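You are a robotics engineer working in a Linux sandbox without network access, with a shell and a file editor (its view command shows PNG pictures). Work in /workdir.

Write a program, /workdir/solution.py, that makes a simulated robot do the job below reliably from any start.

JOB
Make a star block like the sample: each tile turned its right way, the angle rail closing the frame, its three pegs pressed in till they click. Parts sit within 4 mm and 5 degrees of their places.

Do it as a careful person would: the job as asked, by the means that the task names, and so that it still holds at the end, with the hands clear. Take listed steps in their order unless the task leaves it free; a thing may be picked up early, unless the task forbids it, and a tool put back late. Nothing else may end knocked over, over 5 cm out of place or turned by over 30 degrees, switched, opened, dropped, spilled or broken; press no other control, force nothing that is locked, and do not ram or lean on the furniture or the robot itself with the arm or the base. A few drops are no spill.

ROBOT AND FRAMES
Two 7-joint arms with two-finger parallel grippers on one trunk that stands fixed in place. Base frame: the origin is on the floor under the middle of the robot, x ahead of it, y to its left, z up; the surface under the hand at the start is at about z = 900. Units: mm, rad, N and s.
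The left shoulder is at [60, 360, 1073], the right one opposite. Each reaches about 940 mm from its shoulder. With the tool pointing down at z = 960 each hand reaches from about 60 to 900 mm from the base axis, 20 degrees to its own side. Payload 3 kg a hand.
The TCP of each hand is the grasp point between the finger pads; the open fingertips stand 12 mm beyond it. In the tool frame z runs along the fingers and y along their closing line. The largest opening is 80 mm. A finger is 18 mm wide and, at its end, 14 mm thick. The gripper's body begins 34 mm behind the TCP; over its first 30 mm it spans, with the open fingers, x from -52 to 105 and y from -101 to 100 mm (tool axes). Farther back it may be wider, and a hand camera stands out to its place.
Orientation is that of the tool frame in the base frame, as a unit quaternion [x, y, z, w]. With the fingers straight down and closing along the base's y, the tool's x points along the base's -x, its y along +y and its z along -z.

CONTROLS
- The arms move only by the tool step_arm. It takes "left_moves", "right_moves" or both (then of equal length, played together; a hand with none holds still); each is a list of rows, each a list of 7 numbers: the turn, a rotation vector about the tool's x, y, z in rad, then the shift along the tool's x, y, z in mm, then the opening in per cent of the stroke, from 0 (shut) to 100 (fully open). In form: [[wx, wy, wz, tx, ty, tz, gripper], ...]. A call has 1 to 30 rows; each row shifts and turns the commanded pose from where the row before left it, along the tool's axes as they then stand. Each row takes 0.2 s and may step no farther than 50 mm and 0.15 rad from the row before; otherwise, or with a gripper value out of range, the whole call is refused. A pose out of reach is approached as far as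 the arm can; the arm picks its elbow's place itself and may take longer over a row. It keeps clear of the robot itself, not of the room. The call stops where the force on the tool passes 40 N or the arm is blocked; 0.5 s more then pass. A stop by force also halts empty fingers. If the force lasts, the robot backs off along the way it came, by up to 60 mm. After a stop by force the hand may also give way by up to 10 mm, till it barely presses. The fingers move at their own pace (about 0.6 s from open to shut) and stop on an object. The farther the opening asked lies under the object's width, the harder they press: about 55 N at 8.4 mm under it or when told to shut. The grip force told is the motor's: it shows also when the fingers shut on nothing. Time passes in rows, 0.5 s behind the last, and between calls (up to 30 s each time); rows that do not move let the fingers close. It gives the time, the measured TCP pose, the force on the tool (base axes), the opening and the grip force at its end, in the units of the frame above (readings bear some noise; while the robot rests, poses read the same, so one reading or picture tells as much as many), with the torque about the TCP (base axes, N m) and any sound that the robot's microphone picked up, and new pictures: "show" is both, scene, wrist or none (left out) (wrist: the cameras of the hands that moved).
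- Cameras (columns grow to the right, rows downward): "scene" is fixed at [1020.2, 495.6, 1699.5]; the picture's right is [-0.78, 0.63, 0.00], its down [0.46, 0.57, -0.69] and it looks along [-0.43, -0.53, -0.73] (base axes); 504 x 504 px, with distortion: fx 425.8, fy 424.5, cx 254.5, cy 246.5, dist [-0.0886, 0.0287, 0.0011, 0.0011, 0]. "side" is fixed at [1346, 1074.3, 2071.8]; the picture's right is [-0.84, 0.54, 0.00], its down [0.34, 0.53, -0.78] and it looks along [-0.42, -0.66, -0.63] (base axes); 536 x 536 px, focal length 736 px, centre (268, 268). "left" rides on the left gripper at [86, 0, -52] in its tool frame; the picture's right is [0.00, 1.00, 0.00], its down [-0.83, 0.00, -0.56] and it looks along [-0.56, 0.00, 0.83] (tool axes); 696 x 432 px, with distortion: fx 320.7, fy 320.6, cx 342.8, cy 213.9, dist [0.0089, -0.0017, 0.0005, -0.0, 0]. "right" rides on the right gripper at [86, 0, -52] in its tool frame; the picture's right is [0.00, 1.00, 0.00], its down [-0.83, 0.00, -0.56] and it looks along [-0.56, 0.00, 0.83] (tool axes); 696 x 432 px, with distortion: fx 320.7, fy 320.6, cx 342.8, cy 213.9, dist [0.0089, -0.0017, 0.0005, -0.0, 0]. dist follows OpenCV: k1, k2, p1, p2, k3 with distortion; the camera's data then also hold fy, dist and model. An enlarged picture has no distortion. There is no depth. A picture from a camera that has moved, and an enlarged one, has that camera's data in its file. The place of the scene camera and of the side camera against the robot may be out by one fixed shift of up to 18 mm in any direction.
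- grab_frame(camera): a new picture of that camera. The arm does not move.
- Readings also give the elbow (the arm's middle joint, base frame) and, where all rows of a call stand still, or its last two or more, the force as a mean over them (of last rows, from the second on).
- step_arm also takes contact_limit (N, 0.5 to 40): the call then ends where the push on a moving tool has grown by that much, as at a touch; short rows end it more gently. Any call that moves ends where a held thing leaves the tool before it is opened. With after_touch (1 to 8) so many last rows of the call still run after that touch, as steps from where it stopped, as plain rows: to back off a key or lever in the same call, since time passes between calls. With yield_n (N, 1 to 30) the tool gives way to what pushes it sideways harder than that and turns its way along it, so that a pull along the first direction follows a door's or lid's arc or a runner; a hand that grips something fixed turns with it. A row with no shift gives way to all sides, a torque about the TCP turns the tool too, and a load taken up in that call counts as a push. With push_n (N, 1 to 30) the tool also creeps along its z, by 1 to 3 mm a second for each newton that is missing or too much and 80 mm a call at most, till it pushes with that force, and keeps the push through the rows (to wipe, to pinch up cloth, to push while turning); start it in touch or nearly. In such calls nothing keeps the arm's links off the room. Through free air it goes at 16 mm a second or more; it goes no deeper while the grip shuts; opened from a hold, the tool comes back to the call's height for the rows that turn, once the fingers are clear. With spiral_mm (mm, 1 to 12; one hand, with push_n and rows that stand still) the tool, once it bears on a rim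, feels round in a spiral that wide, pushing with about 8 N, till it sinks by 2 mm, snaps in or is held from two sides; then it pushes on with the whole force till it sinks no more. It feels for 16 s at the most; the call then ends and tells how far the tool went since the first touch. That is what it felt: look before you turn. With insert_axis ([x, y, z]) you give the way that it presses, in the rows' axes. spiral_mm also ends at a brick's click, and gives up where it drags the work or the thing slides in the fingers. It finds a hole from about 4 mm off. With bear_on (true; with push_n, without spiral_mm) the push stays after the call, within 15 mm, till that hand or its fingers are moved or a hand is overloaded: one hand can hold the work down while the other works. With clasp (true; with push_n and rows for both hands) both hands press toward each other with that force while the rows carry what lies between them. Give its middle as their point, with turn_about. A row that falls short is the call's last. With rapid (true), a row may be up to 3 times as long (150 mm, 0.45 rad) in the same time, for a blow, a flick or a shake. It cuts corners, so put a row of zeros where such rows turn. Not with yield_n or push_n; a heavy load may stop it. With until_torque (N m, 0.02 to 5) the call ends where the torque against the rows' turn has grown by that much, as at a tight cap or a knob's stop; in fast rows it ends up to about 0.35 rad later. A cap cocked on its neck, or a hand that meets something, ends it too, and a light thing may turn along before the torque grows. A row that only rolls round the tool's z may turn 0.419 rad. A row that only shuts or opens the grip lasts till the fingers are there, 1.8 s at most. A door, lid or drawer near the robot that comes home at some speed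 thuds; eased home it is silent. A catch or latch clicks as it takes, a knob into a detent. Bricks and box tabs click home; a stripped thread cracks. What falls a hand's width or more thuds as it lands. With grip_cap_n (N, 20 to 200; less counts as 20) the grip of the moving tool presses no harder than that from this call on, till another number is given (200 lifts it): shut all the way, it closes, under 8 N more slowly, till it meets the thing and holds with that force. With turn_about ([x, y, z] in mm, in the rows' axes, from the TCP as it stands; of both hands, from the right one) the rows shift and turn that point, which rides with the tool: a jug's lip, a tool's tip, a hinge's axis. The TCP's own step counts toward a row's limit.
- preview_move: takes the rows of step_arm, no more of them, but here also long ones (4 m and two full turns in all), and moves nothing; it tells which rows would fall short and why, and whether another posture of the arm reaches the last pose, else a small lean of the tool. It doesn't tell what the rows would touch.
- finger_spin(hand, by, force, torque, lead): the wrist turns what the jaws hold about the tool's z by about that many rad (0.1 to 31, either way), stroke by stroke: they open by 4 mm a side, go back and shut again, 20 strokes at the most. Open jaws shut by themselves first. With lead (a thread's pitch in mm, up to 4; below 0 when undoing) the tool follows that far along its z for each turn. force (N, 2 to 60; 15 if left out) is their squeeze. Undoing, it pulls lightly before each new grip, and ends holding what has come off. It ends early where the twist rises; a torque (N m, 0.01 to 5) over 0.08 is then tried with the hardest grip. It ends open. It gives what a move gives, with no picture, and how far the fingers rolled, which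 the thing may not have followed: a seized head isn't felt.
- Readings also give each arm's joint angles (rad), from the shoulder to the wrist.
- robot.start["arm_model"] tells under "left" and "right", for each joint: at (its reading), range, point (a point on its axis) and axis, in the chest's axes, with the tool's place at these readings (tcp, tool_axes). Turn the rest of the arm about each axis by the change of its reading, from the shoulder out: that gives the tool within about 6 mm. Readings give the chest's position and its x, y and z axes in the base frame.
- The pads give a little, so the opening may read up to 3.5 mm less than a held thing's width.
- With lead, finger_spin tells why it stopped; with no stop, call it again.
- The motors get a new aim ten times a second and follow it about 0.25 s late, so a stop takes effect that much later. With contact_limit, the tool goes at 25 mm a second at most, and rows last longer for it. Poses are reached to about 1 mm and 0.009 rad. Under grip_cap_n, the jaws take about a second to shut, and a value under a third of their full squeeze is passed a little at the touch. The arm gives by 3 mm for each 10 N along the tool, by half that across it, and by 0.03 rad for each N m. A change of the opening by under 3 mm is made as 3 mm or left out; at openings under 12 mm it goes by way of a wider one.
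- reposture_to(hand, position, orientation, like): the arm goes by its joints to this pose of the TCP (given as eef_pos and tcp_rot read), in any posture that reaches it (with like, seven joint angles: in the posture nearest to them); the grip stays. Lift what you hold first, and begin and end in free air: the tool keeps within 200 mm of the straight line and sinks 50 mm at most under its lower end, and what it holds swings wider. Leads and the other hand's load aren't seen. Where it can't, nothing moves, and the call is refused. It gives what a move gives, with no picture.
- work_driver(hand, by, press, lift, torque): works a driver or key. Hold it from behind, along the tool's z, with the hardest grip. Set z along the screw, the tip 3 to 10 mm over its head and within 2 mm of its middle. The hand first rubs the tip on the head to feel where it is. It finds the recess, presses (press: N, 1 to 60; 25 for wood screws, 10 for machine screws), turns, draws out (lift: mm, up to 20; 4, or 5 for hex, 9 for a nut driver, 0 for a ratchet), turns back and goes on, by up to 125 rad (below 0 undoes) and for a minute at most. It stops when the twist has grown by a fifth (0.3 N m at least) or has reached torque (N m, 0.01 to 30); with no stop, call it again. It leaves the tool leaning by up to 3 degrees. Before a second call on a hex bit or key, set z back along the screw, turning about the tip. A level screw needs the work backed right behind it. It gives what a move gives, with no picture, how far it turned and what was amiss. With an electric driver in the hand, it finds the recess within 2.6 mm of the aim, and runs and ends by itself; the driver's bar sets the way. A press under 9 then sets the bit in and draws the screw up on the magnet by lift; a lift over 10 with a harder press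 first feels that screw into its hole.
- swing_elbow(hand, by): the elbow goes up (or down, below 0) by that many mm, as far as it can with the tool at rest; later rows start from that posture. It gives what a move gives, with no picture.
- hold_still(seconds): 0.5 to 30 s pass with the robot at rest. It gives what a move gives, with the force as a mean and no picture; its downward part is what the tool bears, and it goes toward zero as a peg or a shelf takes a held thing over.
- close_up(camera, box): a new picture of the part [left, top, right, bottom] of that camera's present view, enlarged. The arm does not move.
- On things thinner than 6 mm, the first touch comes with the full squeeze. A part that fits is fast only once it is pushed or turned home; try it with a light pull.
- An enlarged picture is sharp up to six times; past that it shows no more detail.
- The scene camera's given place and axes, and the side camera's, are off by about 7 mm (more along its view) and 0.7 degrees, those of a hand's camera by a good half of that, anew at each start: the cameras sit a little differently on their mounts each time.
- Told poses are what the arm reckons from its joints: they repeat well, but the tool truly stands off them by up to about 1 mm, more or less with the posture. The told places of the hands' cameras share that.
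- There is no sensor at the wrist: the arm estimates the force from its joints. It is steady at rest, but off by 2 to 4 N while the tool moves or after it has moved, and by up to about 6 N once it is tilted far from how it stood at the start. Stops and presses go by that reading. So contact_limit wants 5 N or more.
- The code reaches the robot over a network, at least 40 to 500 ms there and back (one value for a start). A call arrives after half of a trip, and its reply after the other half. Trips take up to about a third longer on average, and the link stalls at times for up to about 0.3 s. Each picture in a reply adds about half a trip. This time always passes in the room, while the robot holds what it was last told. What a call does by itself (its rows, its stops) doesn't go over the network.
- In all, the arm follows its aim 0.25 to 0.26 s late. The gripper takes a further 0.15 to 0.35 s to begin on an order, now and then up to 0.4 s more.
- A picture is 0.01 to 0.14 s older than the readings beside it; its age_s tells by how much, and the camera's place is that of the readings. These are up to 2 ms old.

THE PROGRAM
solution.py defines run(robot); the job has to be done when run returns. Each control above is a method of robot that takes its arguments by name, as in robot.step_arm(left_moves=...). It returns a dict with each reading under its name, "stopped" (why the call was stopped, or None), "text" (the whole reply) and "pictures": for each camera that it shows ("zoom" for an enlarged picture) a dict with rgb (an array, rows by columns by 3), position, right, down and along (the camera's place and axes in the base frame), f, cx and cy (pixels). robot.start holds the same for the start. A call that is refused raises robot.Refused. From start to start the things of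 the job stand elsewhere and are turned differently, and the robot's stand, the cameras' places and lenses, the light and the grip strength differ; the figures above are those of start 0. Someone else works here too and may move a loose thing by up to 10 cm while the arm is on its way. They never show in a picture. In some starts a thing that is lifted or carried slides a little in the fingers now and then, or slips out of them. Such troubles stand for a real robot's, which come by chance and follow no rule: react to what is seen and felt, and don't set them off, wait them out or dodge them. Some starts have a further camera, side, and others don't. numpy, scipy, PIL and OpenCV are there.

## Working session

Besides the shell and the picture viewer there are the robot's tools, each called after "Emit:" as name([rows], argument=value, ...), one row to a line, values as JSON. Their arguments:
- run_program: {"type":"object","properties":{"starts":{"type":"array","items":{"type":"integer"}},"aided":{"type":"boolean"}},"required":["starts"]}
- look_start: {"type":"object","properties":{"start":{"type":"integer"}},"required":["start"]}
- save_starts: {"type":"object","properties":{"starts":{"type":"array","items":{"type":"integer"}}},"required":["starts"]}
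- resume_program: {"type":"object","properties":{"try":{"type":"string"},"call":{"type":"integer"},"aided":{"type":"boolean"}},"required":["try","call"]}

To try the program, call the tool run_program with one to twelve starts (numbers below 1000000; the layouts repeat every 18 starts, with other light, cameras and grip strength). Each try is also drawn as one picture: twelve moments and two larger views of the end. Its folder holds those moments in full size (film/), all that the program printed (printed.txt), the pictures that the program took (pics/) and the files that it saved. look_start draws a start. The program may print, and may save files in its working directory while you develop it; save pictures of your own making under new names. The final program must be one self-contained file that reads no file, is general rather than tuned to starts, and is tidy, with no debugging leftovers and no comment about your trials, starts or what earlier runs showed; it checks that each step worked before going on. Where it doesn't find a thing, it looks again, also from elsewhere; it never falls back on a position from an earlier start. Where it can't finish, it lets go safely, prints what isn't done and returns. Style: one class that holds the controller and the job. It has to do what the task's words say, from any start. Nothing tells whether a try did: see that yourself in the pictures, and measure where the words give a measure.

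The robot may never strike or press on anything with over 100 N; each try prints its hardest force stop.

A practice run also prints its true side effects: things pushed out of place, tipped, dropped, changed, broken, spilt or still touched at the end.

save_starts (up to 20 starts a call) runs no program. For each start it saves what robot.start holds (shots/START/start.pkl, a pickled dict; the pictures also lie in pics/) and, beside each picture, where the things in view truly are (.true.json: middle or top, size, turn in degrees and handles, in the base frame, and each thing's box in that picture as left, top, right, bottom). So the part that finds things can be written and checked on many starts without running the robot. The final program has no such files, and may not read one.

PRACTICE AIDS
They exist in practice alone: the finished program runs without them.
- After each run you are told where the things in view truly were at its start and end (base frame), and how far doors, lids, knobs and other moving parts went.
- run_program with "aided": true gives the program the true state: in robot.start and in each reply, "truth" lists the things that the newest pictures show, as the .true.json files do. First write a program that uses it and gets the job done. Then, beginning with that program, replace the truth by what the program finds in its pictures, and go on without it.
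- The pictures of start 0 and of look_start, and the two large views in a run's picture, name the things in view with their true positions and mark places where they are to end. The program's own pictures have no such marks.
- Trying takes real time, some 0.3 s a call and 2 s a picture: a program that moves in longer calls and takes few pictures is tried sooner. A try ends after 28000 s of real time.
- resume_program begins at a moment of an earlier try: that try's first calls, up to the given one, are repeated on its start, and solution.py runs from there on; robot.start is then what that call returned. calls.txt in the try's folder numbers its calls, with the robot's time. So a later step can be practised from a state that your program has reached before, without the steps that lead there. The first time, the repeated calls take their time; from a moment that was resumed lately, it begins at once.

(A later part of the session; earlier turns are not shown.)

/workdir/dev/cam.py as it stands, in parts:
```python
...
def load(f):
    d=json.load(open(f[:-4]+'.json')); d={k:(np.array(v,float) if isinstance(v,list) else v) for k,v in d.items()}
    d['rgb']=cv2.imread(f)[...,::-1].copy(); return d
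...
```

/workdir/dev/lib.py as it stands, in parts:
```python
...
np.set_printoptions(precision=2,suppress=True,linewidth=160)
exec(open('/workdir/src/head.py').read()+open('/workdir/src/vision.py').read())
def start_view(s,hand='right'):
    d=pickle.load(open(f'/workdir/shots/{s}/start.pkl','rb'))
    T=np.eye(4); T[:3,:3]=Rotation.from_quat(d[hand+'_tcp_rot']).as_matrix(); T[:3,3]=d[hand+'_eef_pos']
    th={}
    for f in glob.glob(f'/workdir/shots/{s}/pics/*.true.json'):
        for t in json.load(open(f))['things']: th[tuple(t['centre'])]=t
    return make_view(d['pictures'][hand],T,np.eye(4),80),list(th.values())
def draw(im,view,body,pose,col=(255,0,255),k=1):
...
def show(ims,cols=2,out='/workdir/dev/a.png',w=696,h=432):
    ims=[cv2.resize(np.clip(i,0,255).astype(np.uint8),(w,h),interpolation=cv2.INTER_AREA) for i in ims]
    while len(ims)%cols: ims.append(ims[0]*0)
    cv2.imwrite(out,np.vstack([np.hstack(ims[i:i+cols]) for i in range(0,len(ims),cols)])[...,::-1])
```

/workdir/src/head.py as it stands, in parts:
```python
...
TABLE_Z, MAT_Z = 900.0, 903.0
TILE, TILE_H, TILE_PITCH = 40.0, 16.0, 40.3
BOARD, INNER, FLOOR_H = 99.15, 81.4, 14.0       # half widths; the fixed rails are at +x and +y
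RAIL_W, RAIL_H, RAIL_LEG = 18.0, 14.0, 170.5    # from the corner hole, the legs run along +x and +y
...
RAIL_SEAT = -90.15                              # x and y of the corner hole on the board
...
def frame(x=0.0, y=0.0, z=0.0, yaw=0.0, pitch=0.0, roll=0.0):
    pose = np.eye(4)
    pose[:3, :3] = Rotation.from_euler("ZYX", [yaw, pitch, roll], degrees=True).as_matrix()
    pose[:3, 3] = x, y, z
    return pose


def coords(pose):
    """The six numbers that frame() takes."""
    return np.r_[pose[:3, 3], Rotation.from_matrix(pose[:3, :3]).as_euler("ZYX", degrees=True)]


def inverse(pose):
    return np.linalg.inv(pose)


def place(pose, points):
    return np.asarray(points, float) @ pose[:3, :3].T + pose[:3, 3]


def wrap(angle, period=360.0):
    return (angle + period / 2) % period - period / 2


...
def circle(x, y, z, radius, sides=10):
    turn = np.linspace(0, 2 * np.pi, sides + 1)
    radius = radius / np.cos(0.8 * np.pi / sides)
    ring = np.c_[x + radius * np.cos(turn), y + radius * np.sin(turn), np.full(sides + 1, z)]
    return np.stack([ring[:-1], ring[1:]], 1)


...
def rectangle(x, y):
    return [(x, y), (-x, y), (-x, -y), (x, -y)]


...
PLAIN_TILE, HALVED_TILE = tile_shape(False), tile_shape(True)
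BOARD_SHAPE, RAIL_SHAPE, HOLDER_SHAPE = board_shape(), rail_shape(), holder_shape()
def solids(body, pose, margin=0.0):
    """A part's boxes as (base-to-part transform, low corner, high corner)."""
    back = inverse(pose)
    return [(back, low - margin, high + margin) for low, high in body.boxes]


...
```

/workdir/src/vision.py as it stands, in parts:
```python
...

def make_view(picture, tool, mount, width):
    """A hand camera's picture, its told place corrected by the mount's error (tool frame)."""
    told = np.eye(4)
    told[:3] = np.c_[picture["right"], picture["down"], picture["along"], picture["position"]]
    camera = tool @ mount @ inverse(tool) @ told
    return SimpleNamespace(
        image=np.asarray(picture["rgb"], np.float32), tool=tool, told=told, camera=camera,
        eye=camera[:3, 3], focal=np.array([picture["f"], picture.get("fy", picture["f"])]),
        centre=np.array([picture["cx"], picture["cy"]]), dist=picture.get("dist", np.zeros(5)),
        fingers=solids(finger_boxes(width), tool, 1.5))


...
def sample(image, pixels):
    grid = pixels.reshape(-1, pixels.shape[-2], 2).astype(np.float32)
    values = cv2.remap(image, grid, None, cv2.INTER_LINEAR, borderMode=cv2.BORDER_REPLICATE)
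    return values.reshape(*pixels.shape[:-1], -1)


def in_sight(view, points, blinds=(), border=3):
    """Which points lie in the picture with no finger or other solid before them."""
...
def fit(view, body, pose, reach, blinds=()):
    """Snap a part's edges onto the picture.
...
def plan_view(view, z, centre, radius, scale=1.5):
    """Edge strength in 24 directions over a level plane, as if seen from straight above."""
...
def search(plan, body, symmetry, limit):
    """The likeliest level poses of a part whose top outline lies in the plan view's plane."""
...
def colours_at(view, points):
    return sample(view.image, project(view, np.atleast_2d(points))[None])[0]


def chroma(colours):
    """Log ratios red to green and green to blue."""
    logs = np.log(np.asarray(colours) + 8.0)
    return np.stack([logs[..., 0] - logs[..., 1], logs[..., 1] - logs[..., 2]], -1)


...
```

View /workdir/start0/pics/000_scene.png

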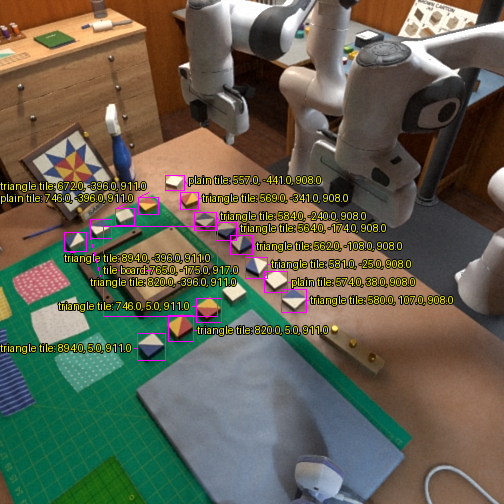

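```bash
cd /workdir && cat > dev/t5.py <<'EOF'
exec(open('/workdir/dev/lib.py').read())
D=pickle.load(open('dev/data.pkl','rb'))
print(list(D))
d=D[sys.argv[1]]
show([d['views'][n].image for n in sys.argv[2:]],2)
EOF
python3 dev/t5.py 12 over cal0 sample2 surveyR surveyL holder2; cat runs/007_start12/calls.txt | head -20; cat shots/0/pics/*scene*.true.json | head -60
```

```text
['0', '3', '5', '1', '12', '13', '14', '17', '26', '29', '43']
1 2.8 s step_arm
2 4.8 s step_arm
3 5.0 s grab_frame
4 7.2 s step_arm
5 7.3 s close_up
6 10.7 s step_arm
7 10.9 s close_up
8 14.2 s step_arm
9 14.4 s close_up
10 21.2 s step_arm
11 23.1 s step_arm
12 23.2 s grab_frame
13 24.4 s step_arm
14 24.6 s close_up
15 28.1 s step_arm
16 28.3 s grab_frame
17 30.8 s step_arm
18 31.0 s grab_frame
19 33.2 s step_arm
20 33.3 s grab_frame
{"time_s": 0.0, "things": [{"name": "tile board", "centre": [765.0, -175.0, 917.0], "size": [198.0, 198.0, 28.0], "yaw": -90.0, "tilt": 0, "foot_top_z": [903.0, 931.0], "box": [103, 226, 217, 316]}, {"name": "plain tile", "centre": [557.0, -441.0, 908.0], "size": [40.0, 40.0, 16.0], "yaw": -61.0, "tilt": 0, "foot_top_z": [900.0, 916.0], "box": [165, 175, 184, 190]}, {"name": "triangle tile", "centre": [562.0, -108.0, 908.0], "size": [40.0, 40.0, 16.0], "yaw": 87.0, "tilt": 0, "foot_top_z": [900.0, 916.0], "box": [230, 235, 252, 254]}, {"name": "triangle tile", "centre": [894.0, 5.0, 911.0], "size": [40.0, 40.0, 16.0], "yaw": 4.0, "tilt": 0, "foot_top_z": [903.0, 919.0], "box": [137, 333, 165, 360]}, {"name": "plain tile", "centre": [574.0, 38.0, 908.0], "size": [40.0, 40.0, 16.0], "yaw": 177.0, "tilt": 0, "foot_top_z": [900.0, 916.0], "box": [264, 271, 287, 292]}, {"name": "triangle tile", "centre": [894.0, -396.0, 911.0], "size": [40.0, 40.0, 16.0], "yaw": -90.0,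 "tilt": 0, "foot_top_z": [903.0, 919.0], "box": [64, 232, 86, 251]}, {"name": "triangle tile", "centre": [746.0, 5.0, 911.0], "size": [40.0, 40.0, 16.0], "yaw": 2.0, "tilt": 0, "foot_top_z": [903.0, 919.0], "box": [196, 298, 221, 322]}, {"name": "triangle tile", "centre": [820.0, 5.0, 911.0], "size": [40.0, 40.0, 16.0], "yaw": 91.0, "tilt": 0, "foot_top_z": [903.0, 919.0], "box": [168, 315, 193, 341]}, {"name": "triangle tile", "centre": [581.0, -25.0, 908.0], "size": [40.0, 40.0, 16.0], "yaw": -71.0, "tilt": 0, "foot_top_z": [900.0, 916.0], "box": [245, 257, 267, 278]}, {"name": "triangle tile", "centre": [564.0, -174.0, 908.0], "size": [40.0, 40.0, 16.0], "yaw": 15.0, "tilt": 0, "foot_top_z": [900.0, 916.0], "box": [215, 222, 236, 240]}, {"name": "triangle tile", "centre": [672.0, -396.0, 911.0], "size": [40.0, 40.0, 16.0], "yaw": -178.0, "tilt": 0, "foot_top_z": [903.0, 919.0], "box": [138, 197, 158, 214]}, {"name": "triangle tile", "centre": [569.0, -341.0, 908.0], "size": [40.0, 40.0, 16.0], "yaw": -99.0, "tilt": 0, "foot_top_z": [900.0, 916.0], "box": [180, 192, 198, 209]}, {"name": "triangle tile", "centre": [580.0, 107.0, 908.0], "size": [40.0, 40.0, 16.0], "yaw": -174.0, "tilt": 0, "foot_top_z": [900.0, 916.0], "box": [281, 289, 306, 312]}, {"name": "plain tile", "centre": [746.0, -396.0, 911.0], "size": [40.0, 40.0, 16.0], "yaw": 175.0, "tilt": 0, "foot_top_z": [903.0, 919.0], "box": [115, 208, 134, 225]}, {"name": "triangle tile", "centre": [584.0, -240.0, 908.0], "size": [40.0, 40.0, 16.0], "yaw": -167.0, "tilt": 0, "foot_top_z": [900.0, 916.0], "box": [194, 212, 216, 230]}, {"name": "triangle tile", "centre": [820.0, -396.0, 911.0], "size": [40.0, 40.0, 16.0], "yaw": -180.0, "tilt": 0, "foot_top_z": [903.0, 919.0], "box": [90, 219, 111, 238]}]}
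```

View /workdir/dev/a.png

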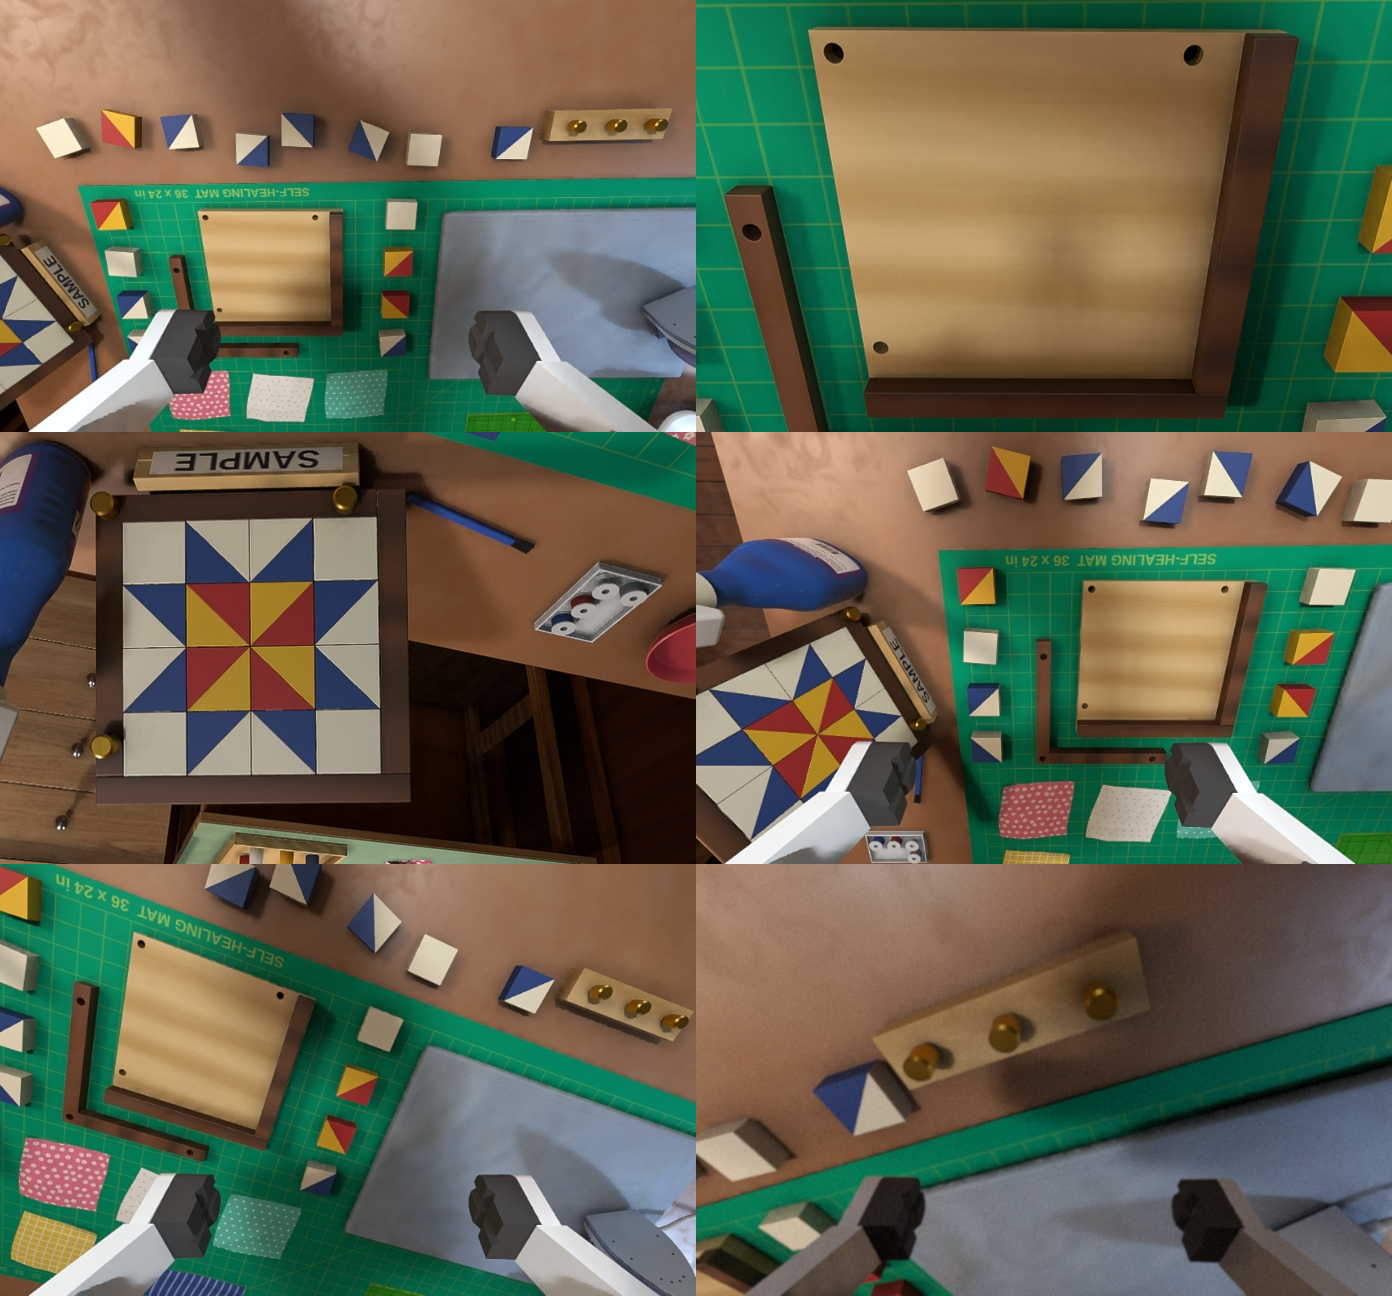

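```bash
cd /workdir && cat > dev/t6.py <<'EOF'
exec(open('/workdir/dev/lib.py').read())
D=pickle.load(open('dev/data.pkl','rb'))
show([d['views'].get('sample2',d['views']['sample']).image for d in D.values()],4,w=400,h=248)
for s in range(18):
    v,th=start_view(s)
    d=pickle.load(open(f'/workdir/shots/{s}/start.pkl','rb'))
    b=[t for t in th if 'board' in t['name']]
    print(s,b[0]['centre'] if b else None,d['chest position'],list(d['pictures']))
EOF
python3 dev/t6.py
```

```text
0 [765.0, -175.0, 917.0] [-0.0, 0.2, 1072.9] ['scene', 'right', 'left', 'side']
1 [665.0, -125.0, 917.0] [-0.1, 0.1, 1072.9] ['scene', 'right', 'left', 'side']
2 [665.0, -125.0, 917.0] [0.1, -0.1, 1073.0] ['scene', 'right', 'left', 'side']
3 [665.0, -225.0, 917.0] [0.1, -0.1, 1073.0] ['scene', 'right', 'left', 'side']
4 [665.0, -75.0, 917.0] [0.1, -0.1, 1073.1] ['scene', 'right', 'left', 'side']
5 [765.0, -75.0, 917.0] [-0.1, 0.1, 1072.9] ['scene', 'right', 'left', 'side']
6 [715.0, -225.0, 917.0] [-0.1, 0.1, 1073.1] ['scene', 'right', 'left', 'side']
7 [715.0, -175.0, 917.0] [-0.0, 0.0, 1073.1] ['scene', 'right', 'left', 'side']
8 [665.0, -175.0, 917.0] [-0.1, 0.1, 1073.0] ['scene', 'right', 'left', 'side']
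9 [715.0, -125.0, 917.0] [0.1, -0.0, 1073.1] ['scene', 'right', 'left', 'side']
10 [665.0, -75.0, 917.0] [-0.1, 0.0, 1073.1] ['scene', 'right', 'left', 'side']
11 [665.0, -175.0, 917.0] [0.1, 0.0, 1073.2] ['scene', 'right', 'left', 'side']
12 [715.0, -275.0, 917.0] [0.1, 0.0, 1073.0] ['scene', 'right', 'left', 'side']
13 [765.0, -175.0, 917.0] [0.2, -0.0, 1073.1] ['scene', 'right', 'left', 'side']
14 [715.0, -175.0, 917.0] [0.1, 0.1, 1073.1] ['scene', 'right', 'left', 'side']
15 [665.0, -275.0, 917.0] [0.1, -0.0, 1073.2] ['scene', 'right', 'left', 'side']
16 [765.0, -225.0, 917.0] [-0.0, -0.0, 1073.1] ['scene', 'right', 'left', 'side']
17 [765.0, -225.0, 917.0] [-0.0, 0.0, 1073.1] ['scene', 'right', 'left', 'side']
```

View /workdir/dev/a.png

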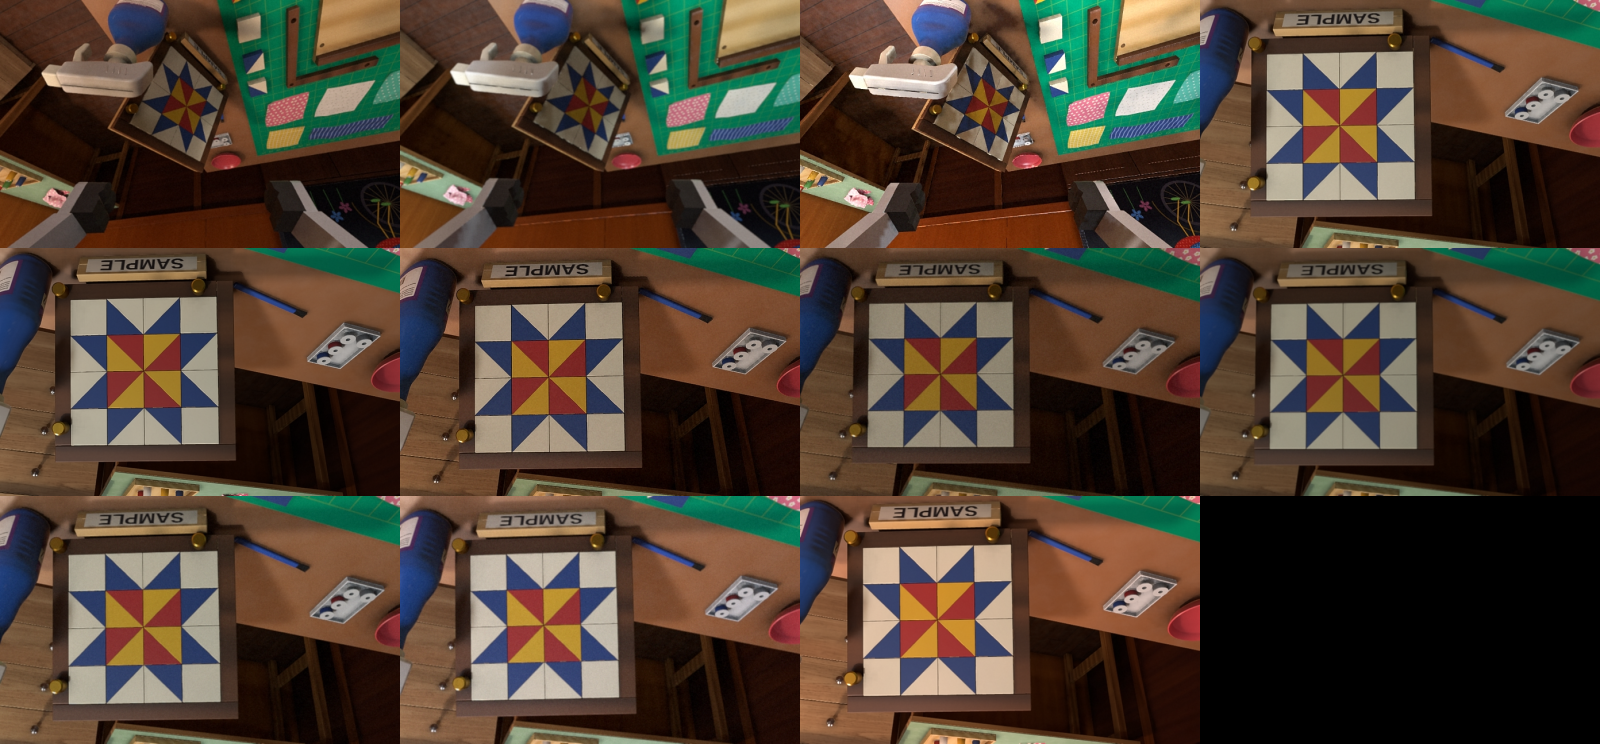

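```bash
cd /workdir && cat > dev/t7.py <<'EOF'
exec(open('/workdir/dev/lib.py').read())
D=pickle.load(open('dev/data.pkl','rb'))
# colour stats relative to the board floor
rows={k:[] for k in ('blue','cream','red','yellow','table','pad','rail','mat','holder')}
for s,d in D.items():
    V=d['views']
    for v in V.values(): v.image=v.image.astype(np.float32)
    b=[x for x in d['truth'] if 'board' in x['name']][0]['centre']; B=frame(b[0],b[1],903)
    g=place(B,[(x,y,14) for x in range(-70,70,10) for y in range(-70,70,10)])
    fl={'r':np.median(chroma(colours_at(V['cal0'],g)),0),'l':np.median(chroma(colours_at(V['lcal-10'],g)),0)}
    print(s,fl['r'],fl['l'])
    for n,v in V.items():
        f=fl['l' if n[0] in 'lh' else 'r']
        for t in d['truth']:
            if 'board' in t['name']: continue
            P=frame(*t['centre'],t['yaw'])
            pts=place(P,[(11,0,8),(0,11,8),(-11,0,8),(0,-11,8)])
            if not in_sight(v,pts,border=15).all() or n.startswith('sample'): continue
            for c in chroma(colours_at(v,pts)):
                k='blue' if c[1]<-.2 else 'red' if c[0]>.6 and c[1]<.4 else 'yellow' if c[1]>.55 else 'cream'
                rows[k].append(c-f)
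        for k,pp in (('table',[(-280,y,-3) for y in range(-200,300,40)]),('pad',[(x,300,10) for x in range(-60,100,30)]),('rail',[(90,y,28) for y in range(-80,80,30)]+[(x,-144.5,14) for x in range(20,120,30)]),('mat',[(-120,-150,0),(0,130,0)]),('holder',[(-190,415,19),(-190,465,19)])):
            pts=place(B,pp); pts=pts[in_sight(v,pts,border=15)]
            if len(pts) and not n.startswith('sample'): rows[k]+=list(chroma(colours_at(v,pts))-f)
for k,r in rows.items(): print(k,len(r),np.percentile(r,[1,10,50,90,99],axis=0).T.round(2).tolist())
EOF
python3 dev/t7.py
```

```text
0 [0.32 0.45] [0.26 0.43]
3 [0.23 0.36] [0.31 0.42]
5 [0.29 0.42] [0.26 0.41]
1 [0.25 0.43] [0.24 0.44]
12 [0.22 0.4 ] [0.2  0.36]
13 [0.29 0.44] [0.32 0.46]
14 [0.27 0.43] [0.24 0.43]
17 [0.22 0.4 ] [0.12 0.28]
26 [0.22 0.4 ] [0.24 0.42]
29 [0.24 0.37] [0.3  0.45]
43 [0.34 0.43] [0.33 0.46]
blue 556 [[-0.57, -0.53, -0.47, -0.39, -0.34], [-0.97, -0.93, -0.86, -0.77, -0.72]]
cream 1032 [[-0.3, -0.22, -0.17, -0.1, -0.06], [-0.38, -0.32, -0.27, -0.18, -0.16]]
red 288 [[0.53, 0.68, 0.88, 0.99, 1.04], [-0.42, -0.39, -0.35, -0.29, -0.24]]
yellow 288 [[-0.16, 0.01, 0.04, 0.1, 0.13], [0.26, 0.53, 0.81, 0.94, 1.03]]
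table 297 [[-0.08, -0.04, 0.06, 0.12, 0.18], [-0.3, -0.25, -0.15, -0.04, 0.01]]
pad 214 [[-0.33, -0.32, -0.28, -0.23, -0.14], [-0.52, -0.49, -0.45, -0.4, -0.33]]
rail 717 [[0.09, 0.13, 0.2, 0.25, 0.3], [-0.19, -0.14, -0.05, 0.02, 0.08]]
mat 165 [[-2.96, -2.7, -2.29, -1.6, 0.22], [-0.12, -0.1, -0.07, 0.0, 0.1]]
holder 75 [[-0.13, -0.09, -0.03, 0.13, 0.2], [-0.29, -0.22, -0.1, 0.52, 0.87]]
```

```bash
cd /workdir && python3 - <<'EOF'
import re
v=open('src/vision.py').read()
v=v.replace('''def make_view(picture, tool, mount, width):
    """A hand camera's picture, its told place corrected by the mount's error (tool frame)."""''','''def make_view(picture, tool, mount, balance, width):
    """A hand camera's picture, corrected for its colour cast and its mount's error (tool frame)."""''')
v=v.replace('''        image=np.asarray(picture["rgb"], np.float32), tool=tool, told=told, camera=camera,''','''        image=(picture["rgb"] * balance).astype(np.float32), tool=tool, told=told, camera=camera,''')
open('src/vision.py','w').write(v)
l=open('dev/lib.py').read()
l=l.replace("+open('/workdir/src/vision.py').read())","+open('/workdir/src/vision.py').read()+open('/workdir/src/finders.py').read())").replace("np.eye(4),80)","np.eye(4),np.ones(3),80)")
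open('dev/lib.py','w').write(l)
EOF
cat > src/finders.py <<'EOF'


# ---------------------------------------------------------------- finding the parts

PALETTE = {"blue": (-0.21, -0.44), "cream": (0.07, 0.13), "red": (1.1, 0.07), "yellow": (0.3, 1.1),
           "wood": (0.26, 0.47), "brown": (0.44, 0.32), "green": (-1.4, 0.35)}
KINDS = {"plain": ("cream", "cream"), "blue": ("blue", "cream"), "red": ("red", "yellow")}
STOCK = {"plain": 4, "blue": 8, "red": 4}
CELLS = list(itertools.product(range(4), repeat=2))
QUARTERS = np.array([place(frame(yaw=turn), [(8, 0, TILE_H), (12, 0, TILE_H), (15, 8, TILE_H),
                                             (15, 0, TILE_H), (15, -8, TILE_H)])
                     for turn in (0, 90, 180, 270)])


def colour_names(colours):
    distances = np.linalg.norm(chroma(colours)[..., None, :] - np.array(list(PALETTE.values())), axis=-1)
    return np.array(list(PALETTE))[distances.argmin(-1)]


def cell_pose(cell, turn=0.0):
    """A tile's place on the board; cells count from the corner of the fixed rails."""
    x, y = INNER - TILE_PITCH * (np.array(cell) + 0.5)
    return frame(x, y, FLOOR_H, turn)


def body_of(kind):
    return PLAIN_TILE if kind == "plain" else HALVED_TILE


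def decode(quarters):
    """A tile's kind from its quarters' colours, and the turn that points its dark half to +x, +y."""
    for (kind, (dark, light)), k in itertools.product(KINDS.items(), range(4)):
        if list(np.roll(quarters, -k)) == [dark, dark, light, light]:
            return kind, 90 * k
    return None, 0


def read_tile(view, pose, blinds=(), agreement=0.6):
    """The kind of the tile at this pose, or None, and the pose turned to match its colours."""
    points = place(pose, QUARTERS)
    seen = in_sight(view, points, blinds)
    quarters = []
    for names, usable in zip(colour_names(colours_at(view, points.reshape(-1, 3))).reshape(4, -1), seen):
        names = list(names[usable])
        name = max(sorted(set(names)), key=names.count, default=None)
        quarters.append(name if name and names.count(name) >= agreement * len(names) else "")
    kind, turn = decode(quarters)
    return kind, pose @ frame(yaw=turn)


def on_level(view, pose, z):
    """The level tile standing at height z whose top lies on the same line of sight."""
    top = place(pose, [0, 0, TILE_H])
    top = view.eye + (top - view.eye) * (view.eye[2] - z - TILE_H) / (view.eye[2] - top[2])
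    return frame(top[0], top[1], z, coords(pose)[3])


def ground_under(view, pose, radius):
    """The height of the mat or of the table, whichever shows round this place."""
    ring = place(pose, circle(0, 0, 0, radius, 24)[:, 0])
    return MAT_Z if np.mean(colour_names(colours_at(view, ring)) == "green") > 0.3 else TABLE_Z


def measure_tile(view, guess, blinds, tilt=0.0, agreement=0.6):
    """The tile that lies about at the guessed pose, or None."""
    kind, pose = read_tile(view, guess, blinds, agreement)
    if kind is None:
        return None
    found = fit(view, body_of(kind), pose, [3, 3, tilt / 3, 6, tilt, tilt], blinds)
    if found.count < 14 or read_tile(view, found.pose, blinds, 0.8)[0] != kind:
        return None
    on_top = found.points[found.points[:, 2] == TILE_H]
    sides = [np.sum(sign * on_top[:, axis] == TILE / 2) for axis in (0, 1) for sign in (1, -1)]
    if found.quality < 0.55 or sorted(sides)[1] < 3:
        return None
    return SimpleNamespace(kind=kind, pose=found.pose, quality=found.quality)


def find_board(view, centre):
    """The board's pose in a wide view, or None."""
    hub = frame(*np.mean(BOARD_SHAPE.top, 0))
    strip = np.linspace(-70, 50, 9)
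    best = None
    for pose in search(plan_view(view, MAT_Z + FLOOR_H, centre, 450, 2.0), BOARD_SHAPE, 90, 5):
        for turn in (0, 90, 180, 270):
            guess = pose @ hub @ frame(yaw=turn) @ inverse(hub)
            light, dark = ([np.median(colours_at(view, place(guess, points))) for points in
                            ([(at, s, z) for s in strip], [(s, at, z) for s in strip])]
                           for at, z in ((RAIL_SEAT, FLOOR_H), (-RAIL_SEAT, FLOOR_H + RAIL_H)))
            if min(light) > 1.15 * max(dark):
                found = fit(view, BOARD_SHAPE, guess, [6, 6, 10, 2, 0, 0])
                if found.quality > 0.55 and (best is None or found.count > best.count):
                    best = found
    return None if best is None else frame(*best.pose[:2, 3], MAT_Z, coords(best.pose)[3])


def read_sample(view):
    """The sample's design as {cell: (kind, turn)}, or None. Its red and yellow middle is the anchor."""
    names = colour_names(cv2.GaussianBlur(view.image, (0, 0), 1.0))
    mask = cv2.morphologyEx(np.isin(names, KINDS["red"]).astype(np.uint8), cv2.MORPH_CLOSE, np.ones((5, 5)))
    mask = cv2.morphologyEx(mask, cv2.MORPH_OPEN, np.ones((5, 5)))
    blobs = cv2.findContours(mask, cv2.RETR_EXTERNAL, cv2.CHAIN_APPROX_NONE)[0]
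    square = np.float32(rectangle(TILE_PITCH, TILE_PITCH))
    for blob in sorted(blobs, key=cv2.contourArea, reverse=True)[:8]:
        hull = cv2.convexHull(blob, clockwise=True)
        corners = cv2.approxPolyDP(hull, 0.05 * cv2.arcLength(hull, True), True).astype(np.float32)
        if len(corners) != 4 or cv2.contourArea(corners) < 600:
            continue
        if cv2.contourArea(corners, oriented=True) > 0:
            corners = corners[::-1].copy()
        warp = cv2.getPerspectiveTransform(square, corners)
        design = {}
        for cell in CELLS:
            middle = TILE_PITCH * (1.5 - np.array(cell))
            points = np.concatenate([place(frame(yaw=turn) @ frame(*middle), QUARTERS)
                                     for turn in (0, 90, 180, 270)], 1)[..., :2]
            pixels = cv2.perspectiveTransform(points, warp)
            design[cell] = decode(colour_names(np.median(sample(view.image, pixels), 1)))
        kinds = [kind for kind, _ in design.values()]
        if all(kinds.count(kind) == count for kind, count in STOCK.items()):
            return design
    return None
EOF
cat > dev/t8.py <<'EOF'
exec(open('/workdir/dev/lib.py').read())
D=pickle.load(open('dev/data.pkl','rb'))
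for s,d in D.items():
    V=d['views']
    for v in V.values(): v.image=v.image.astype(np.float32)
    b=[x for x in d['truth'] if 'board' in x['name']][0]['centre']; B=frame(b[0],b[1],903)
    t=time.time(); P=find_board(V['over'],(700,-150)); t=time.time()-t
    des=[read_sample(V[n]) for n in ('sample','sample2') if n in V]
    print(s,None if P is None else coords(inverse(B)@P)[[0,1,3]],'%.1fs'%t,[x and ''.join(k[0]+str(t//90) for k,t in x.values()) for x in des])
for s in range(18):
    v,th=start_view(s); b=[x for x in th if 'board' in x['name']][0]['centre']; B=frame(b[0],b[1],903)
    P=find_board(v,(700,-150)); print(s,None if P is None else coords(inverse(B)@P)[[0,1,3]],end='; ')
EOF
python3 dev/t8.py
```

```text
0 [-1.93 -0.51  0.01] 0.5s ['p0b1b2p0b3r3r2b0b2r0r1b1p0b0b3p0', None]
3 [-2.15 -0.59 -0.29] 0.5s ['p0b1b2p0b3r3r2b0b2r0r1b1p0b0b3p0', None]
5 [-2.12  1.12  0.38] 0.5s ['p0b1b2p0b3r3r2b0b2r0r1b1p0b0b3p0', None]
1 [-0.49  0.2  -0.19] 0.5s [None, 'p0b1b2p0b3r3r2b0b2r0r1b1p0b0b3p0']
12 [-1.26 -0.1  -0.11] 0.5s [None, 'p0b1b2p0b3r3r2b0b2r0r1b1p0b0b3p0']
13 [-0.7  -0.3  -0.08] 0.5s [None, 'p0b1b2p0b3r3r2b0b2r0r1b1p0b0b3p0']
14 [-1.61 -2.13 -0.58] 0.6s [None, 'p0b1b2p0b3r3r2b0b2r0r1b1p0b0b3p0']
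17 [-1.59 -1.24 -0.42] 0.4s [None, 'p0b1b2p0b3r3r2b0b2r0r1b1p0b0b3p0']
26 [-1.07  0.11  0.16] 0.5s [None, 'p0b1b2p0b3r3r2b0b2r0r1b1p0b0b3p0']
29 [-1.76 -1.54  0.25] 0.5s [None, 'p0b1b2p0b3r3r2b0b2r0r1b1p0b0b3p0']
43 [-1.63 -2.11 -0.17] 0.5s [None, 'p0b1b2p0b3r3r2b0b2r0r1b1p0b0b3p0']
0 [-4.64 -6.04  0.06]; 1 [-1.68 -3.07 -0.23]; 2 [ 3.57  0.39 -0.13]; 3 [-2.59 -2.51 -0.44]; 4 [-4.01  1.38 -0.5 ]; 5 [-1.67 -0.69  0.32]; 6 [ 0.89 -1.98 -0.01]; 7 [ 2.55 -0.63  0.04]; 8 [-1.33  3.42  0.15]; 9 [ 4.56  1.65 -0.2 ]; 10 [-6.09  0.57  0.1 ]; 11 [-0.56 -0.86 -0.01]; 12 [-3.49  0.38 -0.27]; 13 [-1.68  5.83 -0.13]; 14 [ 1.61 -5.57 -0.73]; 15 [ 4.77 -2.69 -0.2 ]; 16 [ -9.85 -30.8  -90.18]; 17 [-0.09 -1.98 -0.41]; 
```

```bash
cd /workdir && cat > dev/t9.py <<'EOF'
exec(open('/workdir/dev/lib.py').read())
D=pickle.load(open('dev/data.pkl','rb'))
cols={'blue':(0,0,255),'cream':(255,255,255),'red':(255,0,0),'yellow':(255,255,0),'wood':(200,160,90),'brown':(90,50,20),'green':(0,160,0)}
ims=[]
for s in ('1','17'):
    v=D[s]['views']['sample']; im=v.image.astype(np.float32)
    n=colour_names(cv2.GaussianBlur(im,(0,0),1)); o=np.zeros_like(im)
    for k,c in cols.items(): o[n==k]=c
    ims+=[im,o]
show(ims)
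EOF
python3 dev/t9.py
```

```text
(no output)
```

View /workdir/dev/a.png

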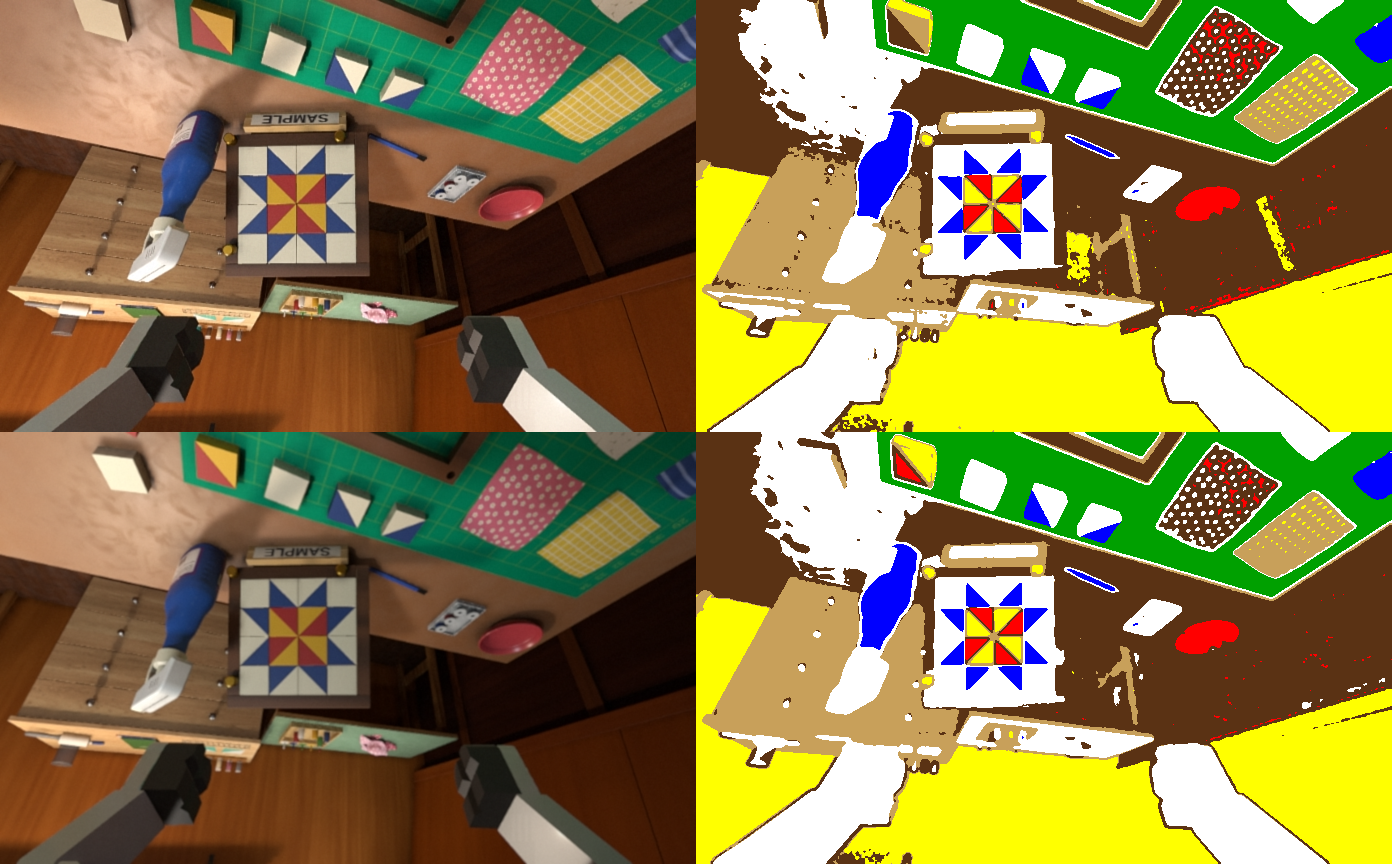

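```bash
cd /workdir && python3 - <<'EOF'
f=open('src/finders.py').read()
f=f.replace('''"red": (1.1, 0.07), "yellow": (0.3, 1.1),
           "wood": (0.26, 0.47), "brown": (0.44, 0.32), "green": (-1.4, 0.35)}''','''"red": (0.8, 0.05), "yellow": (0.28, 0.8),
           "wood": (0.26, 0.45), "brown": (0.4, 0.32), "green": (-1.0, 0.35)}''')
f=f.replace('''    names = colour_names(cv2.GaussianBlur(view.image, (0, 0), 1.0))
    mask = cv2.morphologyEx(np.isin(names, KINDS["red"]).astype(np.uint8), cv2.MORPH_CLOSE, np.ones((5, 5)))
    mask = cv2.morphologyEx(mask, cv2.MORPH_OPEN, np.ones((5, 5)))
    blobs = cv2.findContours(mask, cv2.RETR_EXTERNAL, cv2.CHAIN_APPROX_NONE)[0]
''','''    warm = chroma(cv2.GaussianBlur(view.image, (0, 0), 1.0)).sum(-1) > 0.6
    warm = cv2.morphologyEx(warm.astype(np.uint8), cv2.MORPH_OPEN, np.ones((5, 5)))
    blobs = cv2.findContours(warm, cv2.RETR_LIST, cv2.CHAIN_APPROX_NONE)[0]
''').replace("reverse=True)[:8]:","reverse=True)[:30]:")
f=f.replace('''def find_board(''','''def find_tiles(view, centre, radius, known=(), blinds=()):
    """The tiles that lie on the table or the mat round the centre; known poses are tried first."""
    plan = plan_view(view, (TABLE_Z + MAT_Z) / 2 + TILE_H, centre, radius)
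    tiles = []
    for guess in [*known, *search(plan, PLAIN_TILE, 90, 400)]:
        if all(distance(guess, tile.pose) > 8 for tile in tiles) and read_tile(view, guess, blinds)[0]:
            guess = on_level(view, guess, ground_under(view, guess, 34))
            tiles += filter(None, [measure_tile(view, guess, blinds)])
    return sift(tiles)


def sift(tiles):
    """Of tiles that would overlap, the best seen."""
    kept = []
    for tile in sorted(tiles, key=lambda tile: -tile.quality):
        if all(distance(tile.pose, other.pose) > 0.85 * TILE for other in kept):
            kept.append(tile)
    return kept


def find_board(''')
open('src/finders.py','w').write(f)
h=open('src/head.py').read()
h=h.replace('''def wrap(''','''def distance(one, other):
    """How far apart two poses lie, seen from above."""
    return np.linalg.norm(one[:2, 3] - other[:2, 3])


def wrap(''')
open('src/head.py','w').write(h)
f=open('src/finders.py').read()
f=f.replace("distances = np.linalg.norm(chroma","gaps = np.linalg.norm(chroma").replace("[distances.argmin","[gaps.argmin")
open('src/finders.py','w').write(f)
EOF
python3 dev/t8.py | head -11 | cut -c1-110
cat > dev/t10.py <<'EOF'
exec(open('/workdir/dev/lib.py').read())
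D=pickle.load(open('dev/data.pkl','rb'))
Q=[];E=[]
for s,d in D.items():
    V=d['views']
    b=[x for x in d['truth'] if 'board' in x['name']][0]['centre']; B=frame(b[0],b[1],903)
    g=place(B,[(x,y,14) for x in range(-70,70,10) for y in range(-70,70,10)])
    bal={}
    for h,n in (('r','cal0'),('l','lcal-10')):
        a,c=np.median(chroma(colours_at(V[n].__class__(**{**V[n].__dict__,'image':V[n].image.astype(np.float32)}),g)),0)-[0.26,0.42]
        bal[h]=np.exp([-a,0,c])
    T=[t for t in d['truth'] if 'board' not in t['name']]
    out=[]
    for n,v in V.items():
        if n.startswith('sample') or 'cal' in n: continue
        v.image=(v.image*bal['l' if n[0] in 'lh' else 'r']).astype(np.float32)
        t0=time.time(); tl=find_tiles(v,(b[0]-60,b[1]+30),400,blinds=solids(BOARD_SHAPE,B)); t0=time.time()-t0
        used=set(); miss=[]
        for t in T:
            P=frame(*t['centre'],t['yaw'])
            m=[k for k,x in enumerate(tl) if distance(x.pose,P)<6]
            if m:
                used.add(m[0]); x=tl[m[0]]; Q.append(x.quality); c=coords(inverse(P)@x.pose); E.append([*(x.pose[:3,3]-P[:3,3]+[0,0,8]),wrap(c[3],90)])
                if (x.kind=='plain')!=('plain' in t['name']): miss.append('KIND')
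            elif in_sight(v,place(P,[(x,y,8) for x,y in rectangle(20,20)]),border=4).all(): miss.append((t['name'][0],int(t['centre'][0]-b[0]),int(t['centre'][1]-b[1])))
        fp=[(x.kind[0],int(x.pose[0,3]-b[0]),int(x.pose[1,3]-b[1]),round(x.quality,2)) for k,x in enumerate(tl) if k not in used and not (x.kind=='blue' and x.pose[1,3]-b[1]>280 and x.quality>.7)]
        if miss or fp: out.append(f'{n} {t0:.1f}s miss{miss} fp{fp}')
    print(s,*out,sep='\n   ')
print(np.percentile(Q,[0,1,5,25,50]),len(Q)); print(np.percentile(E,[1,10,50,90,99],axis=0).T)
EOF
python3 dev/t10.py 2>&1 | sed 's/np.float64//g'
```

```text
0 [-1.93 -0.51  0.01] 0.6s ['p0b1b2p0b3r3r2b0b2r0r1b1p0b0b3p0', 'p0b1b2p0b3r3r2b0b2r0r1b1p0b0b3p0']
3 [-2.15 -0.59 -0.29] 0.5s ['p0b1b2p0b3r3r2b0b2r0r1b1p0b0b3p0', 'p0b1b2p0b3r3r2b0b2r0r1b1p0b0b3p0']
5 [-2.12  1.12  0.38] 0.5s ['p0b1b2p0b3r3r2b0b2r0r1b1p0b0b3p0', 'p0b1b2p0b3r3r2b0b2r0r1b1p0b0b3p0']
1 [-0.49  0.2  -0.19] 0.5s ['p0b1b2p0b3r3r2b0b2r0r1b1p0b0b3p0', 'p0b1b2p0b3r3r2b0b2r0r1b1p0b0b3p0']
12 [-1.26 -0.1  -0.11] 0.5s ['p0b1b2p0b3r3r2b0b2r0r1b1p0b0b3p0', 'p0b1b2p0b3r3r2b0b2r0r1b1p0b0b3p0']
13 [-0.7  -0.3  -0.08] 0.5s ['p0b1b2p0b3r3r2b0b2r0r1b1p0b0b3p0', 'p0b1b2p0b3r3r2b0b2r0r1b1p0b0b3p0']
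14 [-1.61 -2.13 -0.58] 0.6s ['p0b1b2p0b3r3r2b0b2r0r1b1p0b0b3p0', 'p0b1b2p0b3r3r2b0b2r0r1b1p0b0b3p0']
17 [-1.59 -1.24 -0.42] 0.5s ['p0b1b2p0b3r3r2b0b2r0r1b1p0b0b3p0', 'p0b1b2p0b3r3r2b0b2r0r1b1p0b0b3p0']
26 [-1.07  0.11  0.16] 0.5s ['p0b1b2p0b3r3r2b0b2r0r1b1p0b0b3p0', 'p0b1b2p0b3r3r2b0b2r0r1b1p0b0b3p0']
29 [-1.76 -1.54  0.25] 0.6s ['p0b1b2p0b3r3r2b0b2r0r1b1p0b0b3p0', 'p0b1b2p0b3r3r2b0b2r0r1b1p0b0b3p0']
43 [-1.63 -2.11 -0.17] 0.5s ['p0b1b2p0b3r3r2b0b2r0r1b1p0b0b3p0', 'p0b1b2p0b3r3r2b0b2r0r1b1p0b0b3p0']
0
   over 0.9s miss[] fp[('p', -94, 179, (0.92)), ('p', 202, -39, (0.66))]
   surveyR 0.9s miss[('t', -93, -221)] fp[('p', -94, 179, (0.94)), ('b', -104, -364, (0.57))]
   surveyL 0.7s miss[('t', 55, 180)] fp[('p', -93, 178, (0.75))]
   tile1 0.3s miss[] fp[('p', -92, 179, (0.97))]
   holder 0.3s miss[] fp[('p', -94, 181, (1.0))]
3
   over 0.9s miss[('t', -19, 180), ('t', 55, 180), ('t', -93, -221), ('p', -19, -221)] fp[]
   surveyR 0.8s miss[('t', -93, -221), ('p', -19, -221)] fp[('p', -92, 179, (0.75)), ('p', -185, 192, (0.67))]
   surveyL 0.7s miss[('t', -19, 180), ('t', 55, 180)] fp[]
   tile1 0.3s miss[] fp[('p', -94, 180, (0.81))]
   tile4 0.3s miss[] fp[('p', -93, 177, (0.92))]
   tile7 0.3s miss[('p', -19, -221)] fp[]
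   holder 0.2s miss[] fp[('p', -94, 182, (0.89))]
5
   over 0.9s miss[] fp[('p', -96, 180, (0.92))]
   surveyR 0.8s miss[('t', -93, -221), ('t', -212, -193)] fp[('p', -95, 179, (0.97))]
   surveyL 0.7s miss[] fp[('p', -93, 179, (0.86))]
   tile1 0.3s miss[] fp[('p', -92, 180, (0.94))]
   holder 0.2s miss[] fp[('p', -93, 179, (0.97))]
1
   over 0.8s miss[] fp[('p', -92, 180, (0.83))]
   surveyR 0.9s miss[('t', -93, -221)] fp[('p', -91, 181, (0.89))]
   surveyL 0.7s miss[('t', -19, 180)] fp[]
   tile1 0.3s miss[] fp[('p', -92, 179, (1.0))]
   holder 0.3s miss[] fp[('p', -93, 180, (0.92))]
12
   over 0.9s miss[] fp[('p', -93, 179, (0.81))]
   surveyR 0.9s miss[('t', -93, -221)] fp[('p', -92, 180, (0.89)), ('p', -181, 191, (0.66)), ('p', 306, -350, (0.56))]
   surveyL 0.7s miss[] fp[('p', -19, -207, (0.82))]
   tile1 0.3s miss[] fp[('p', -92, 179, (1.0))]
   tile4 0.3s miss[] fp[('p', -92, 179, (0.93))]
13
   over 0.9s miss[] fp[('p', -93, 179, (0.97))]
   surveyR 0.8s miss[('t', -93, -221)] fp[('p', -93, 180, (0.86))]
   surveyL 0.7s miss[] fp[('p', -93, 179, (0.86))]
   tile1 0.3s miss[] fp[('p', -93, 179, (1.0))]
   holder 0.3s miss[] fp[('p', -95, 181, (0.97))]
14
   over 0.9s miss[] fp[('p', -92, 178, (0.83)), ('p', 204, -43, (0.61))]
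   surveyR 0.9s miss[('t', -93, -221)] fp[('p', -90, 179, (0.83)), ('p', -180, 207, (0.74)), ('p', 292, -347, (0.61))]
   tile1 0.4s miss[] fp[('p', -94, 179, (1.0))]
   holder 0.2s miss[] fp[('p', -94, 180, (1.0))]
17
   surveyR 0.9s miss[('t', -93, -221), ('p', -19, -221)] fp[('p', -91, 180, (0.75))]
   surveyL 0.7s miss[('t', 55, 180)] fp[]
   tile1 0.3s miss[] fp[('p', -93, 178, (0.97))]
   tile4 0.3s miss[] fp[('p', -92, 177, (0.96))]
   holder 0.2s miss[('p', -207, 217)] fp[]
26
   over 0.9s miss[('t', -93, -221)] fp[('p', -94, 179, (0.75))]
   surveyR 0.9s miss[('t', -93, -221)] fp[('p', -95, 179, (0.81)), ('p', -195, 185, (0.79))]
   surveyL 0.7s miss[('t', -19, 180)] fp[]
   tile1 0.3s miss[] fp[('p', -93, 180, (1.0))]
   tile7 0.2s miss[('t', -93, -221)] fp[]
   holder 0.2s miss[] fp[('p', -92, 180, (0.92))]
29
   over 0.9s miss[('t', -19, 180), ('t', 55, 180), ('t', -93, -221), ('p', -19, -221)] fp[]
   surveyR 0.8s miss[('t', -93, -221), ('p', -19, -221)] fp[('p', -95, 177, (0.81)), ('b', -105, -369, (0.59))]
   surveyL 0.7s miss[('t', -19, 180), ('t', 55, 180)] fp[('p', 56, -208, (0.77))]
   tile1 0.3s miss[] fp[('p', -93, 180, (0.83))]
   holder 0.2s miss[] fp[('p', -94, 180, (0.92))]
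43
   over 0.8s miss[] fp[('p', -93, 177, (0.92))]
   surveyR 0.8s miss[('t', -93, -221)] fp[('p', -93, 177, (1.0))]
   tile1 0.3s miss[] fp[('p', -93, 179, (1.0))]
   tile4 0.3s miss[] fp[('p', -93, 177, (0.97))]
   holder 0.2s miss[] fp[('p', -94, 180, (0.97))]
[0.58 0.68 0.78 0.86 0.93] 513
[[-3.01 -1.4  -0.13  1.12  2.6 ]
 [-2.83 -1.68 -0.17  1.16  2.13]
 [ 0.    0.    0.    0.    0.  ]
 [-1.61 -0.83 -0.14  0.51  1.13]]
```

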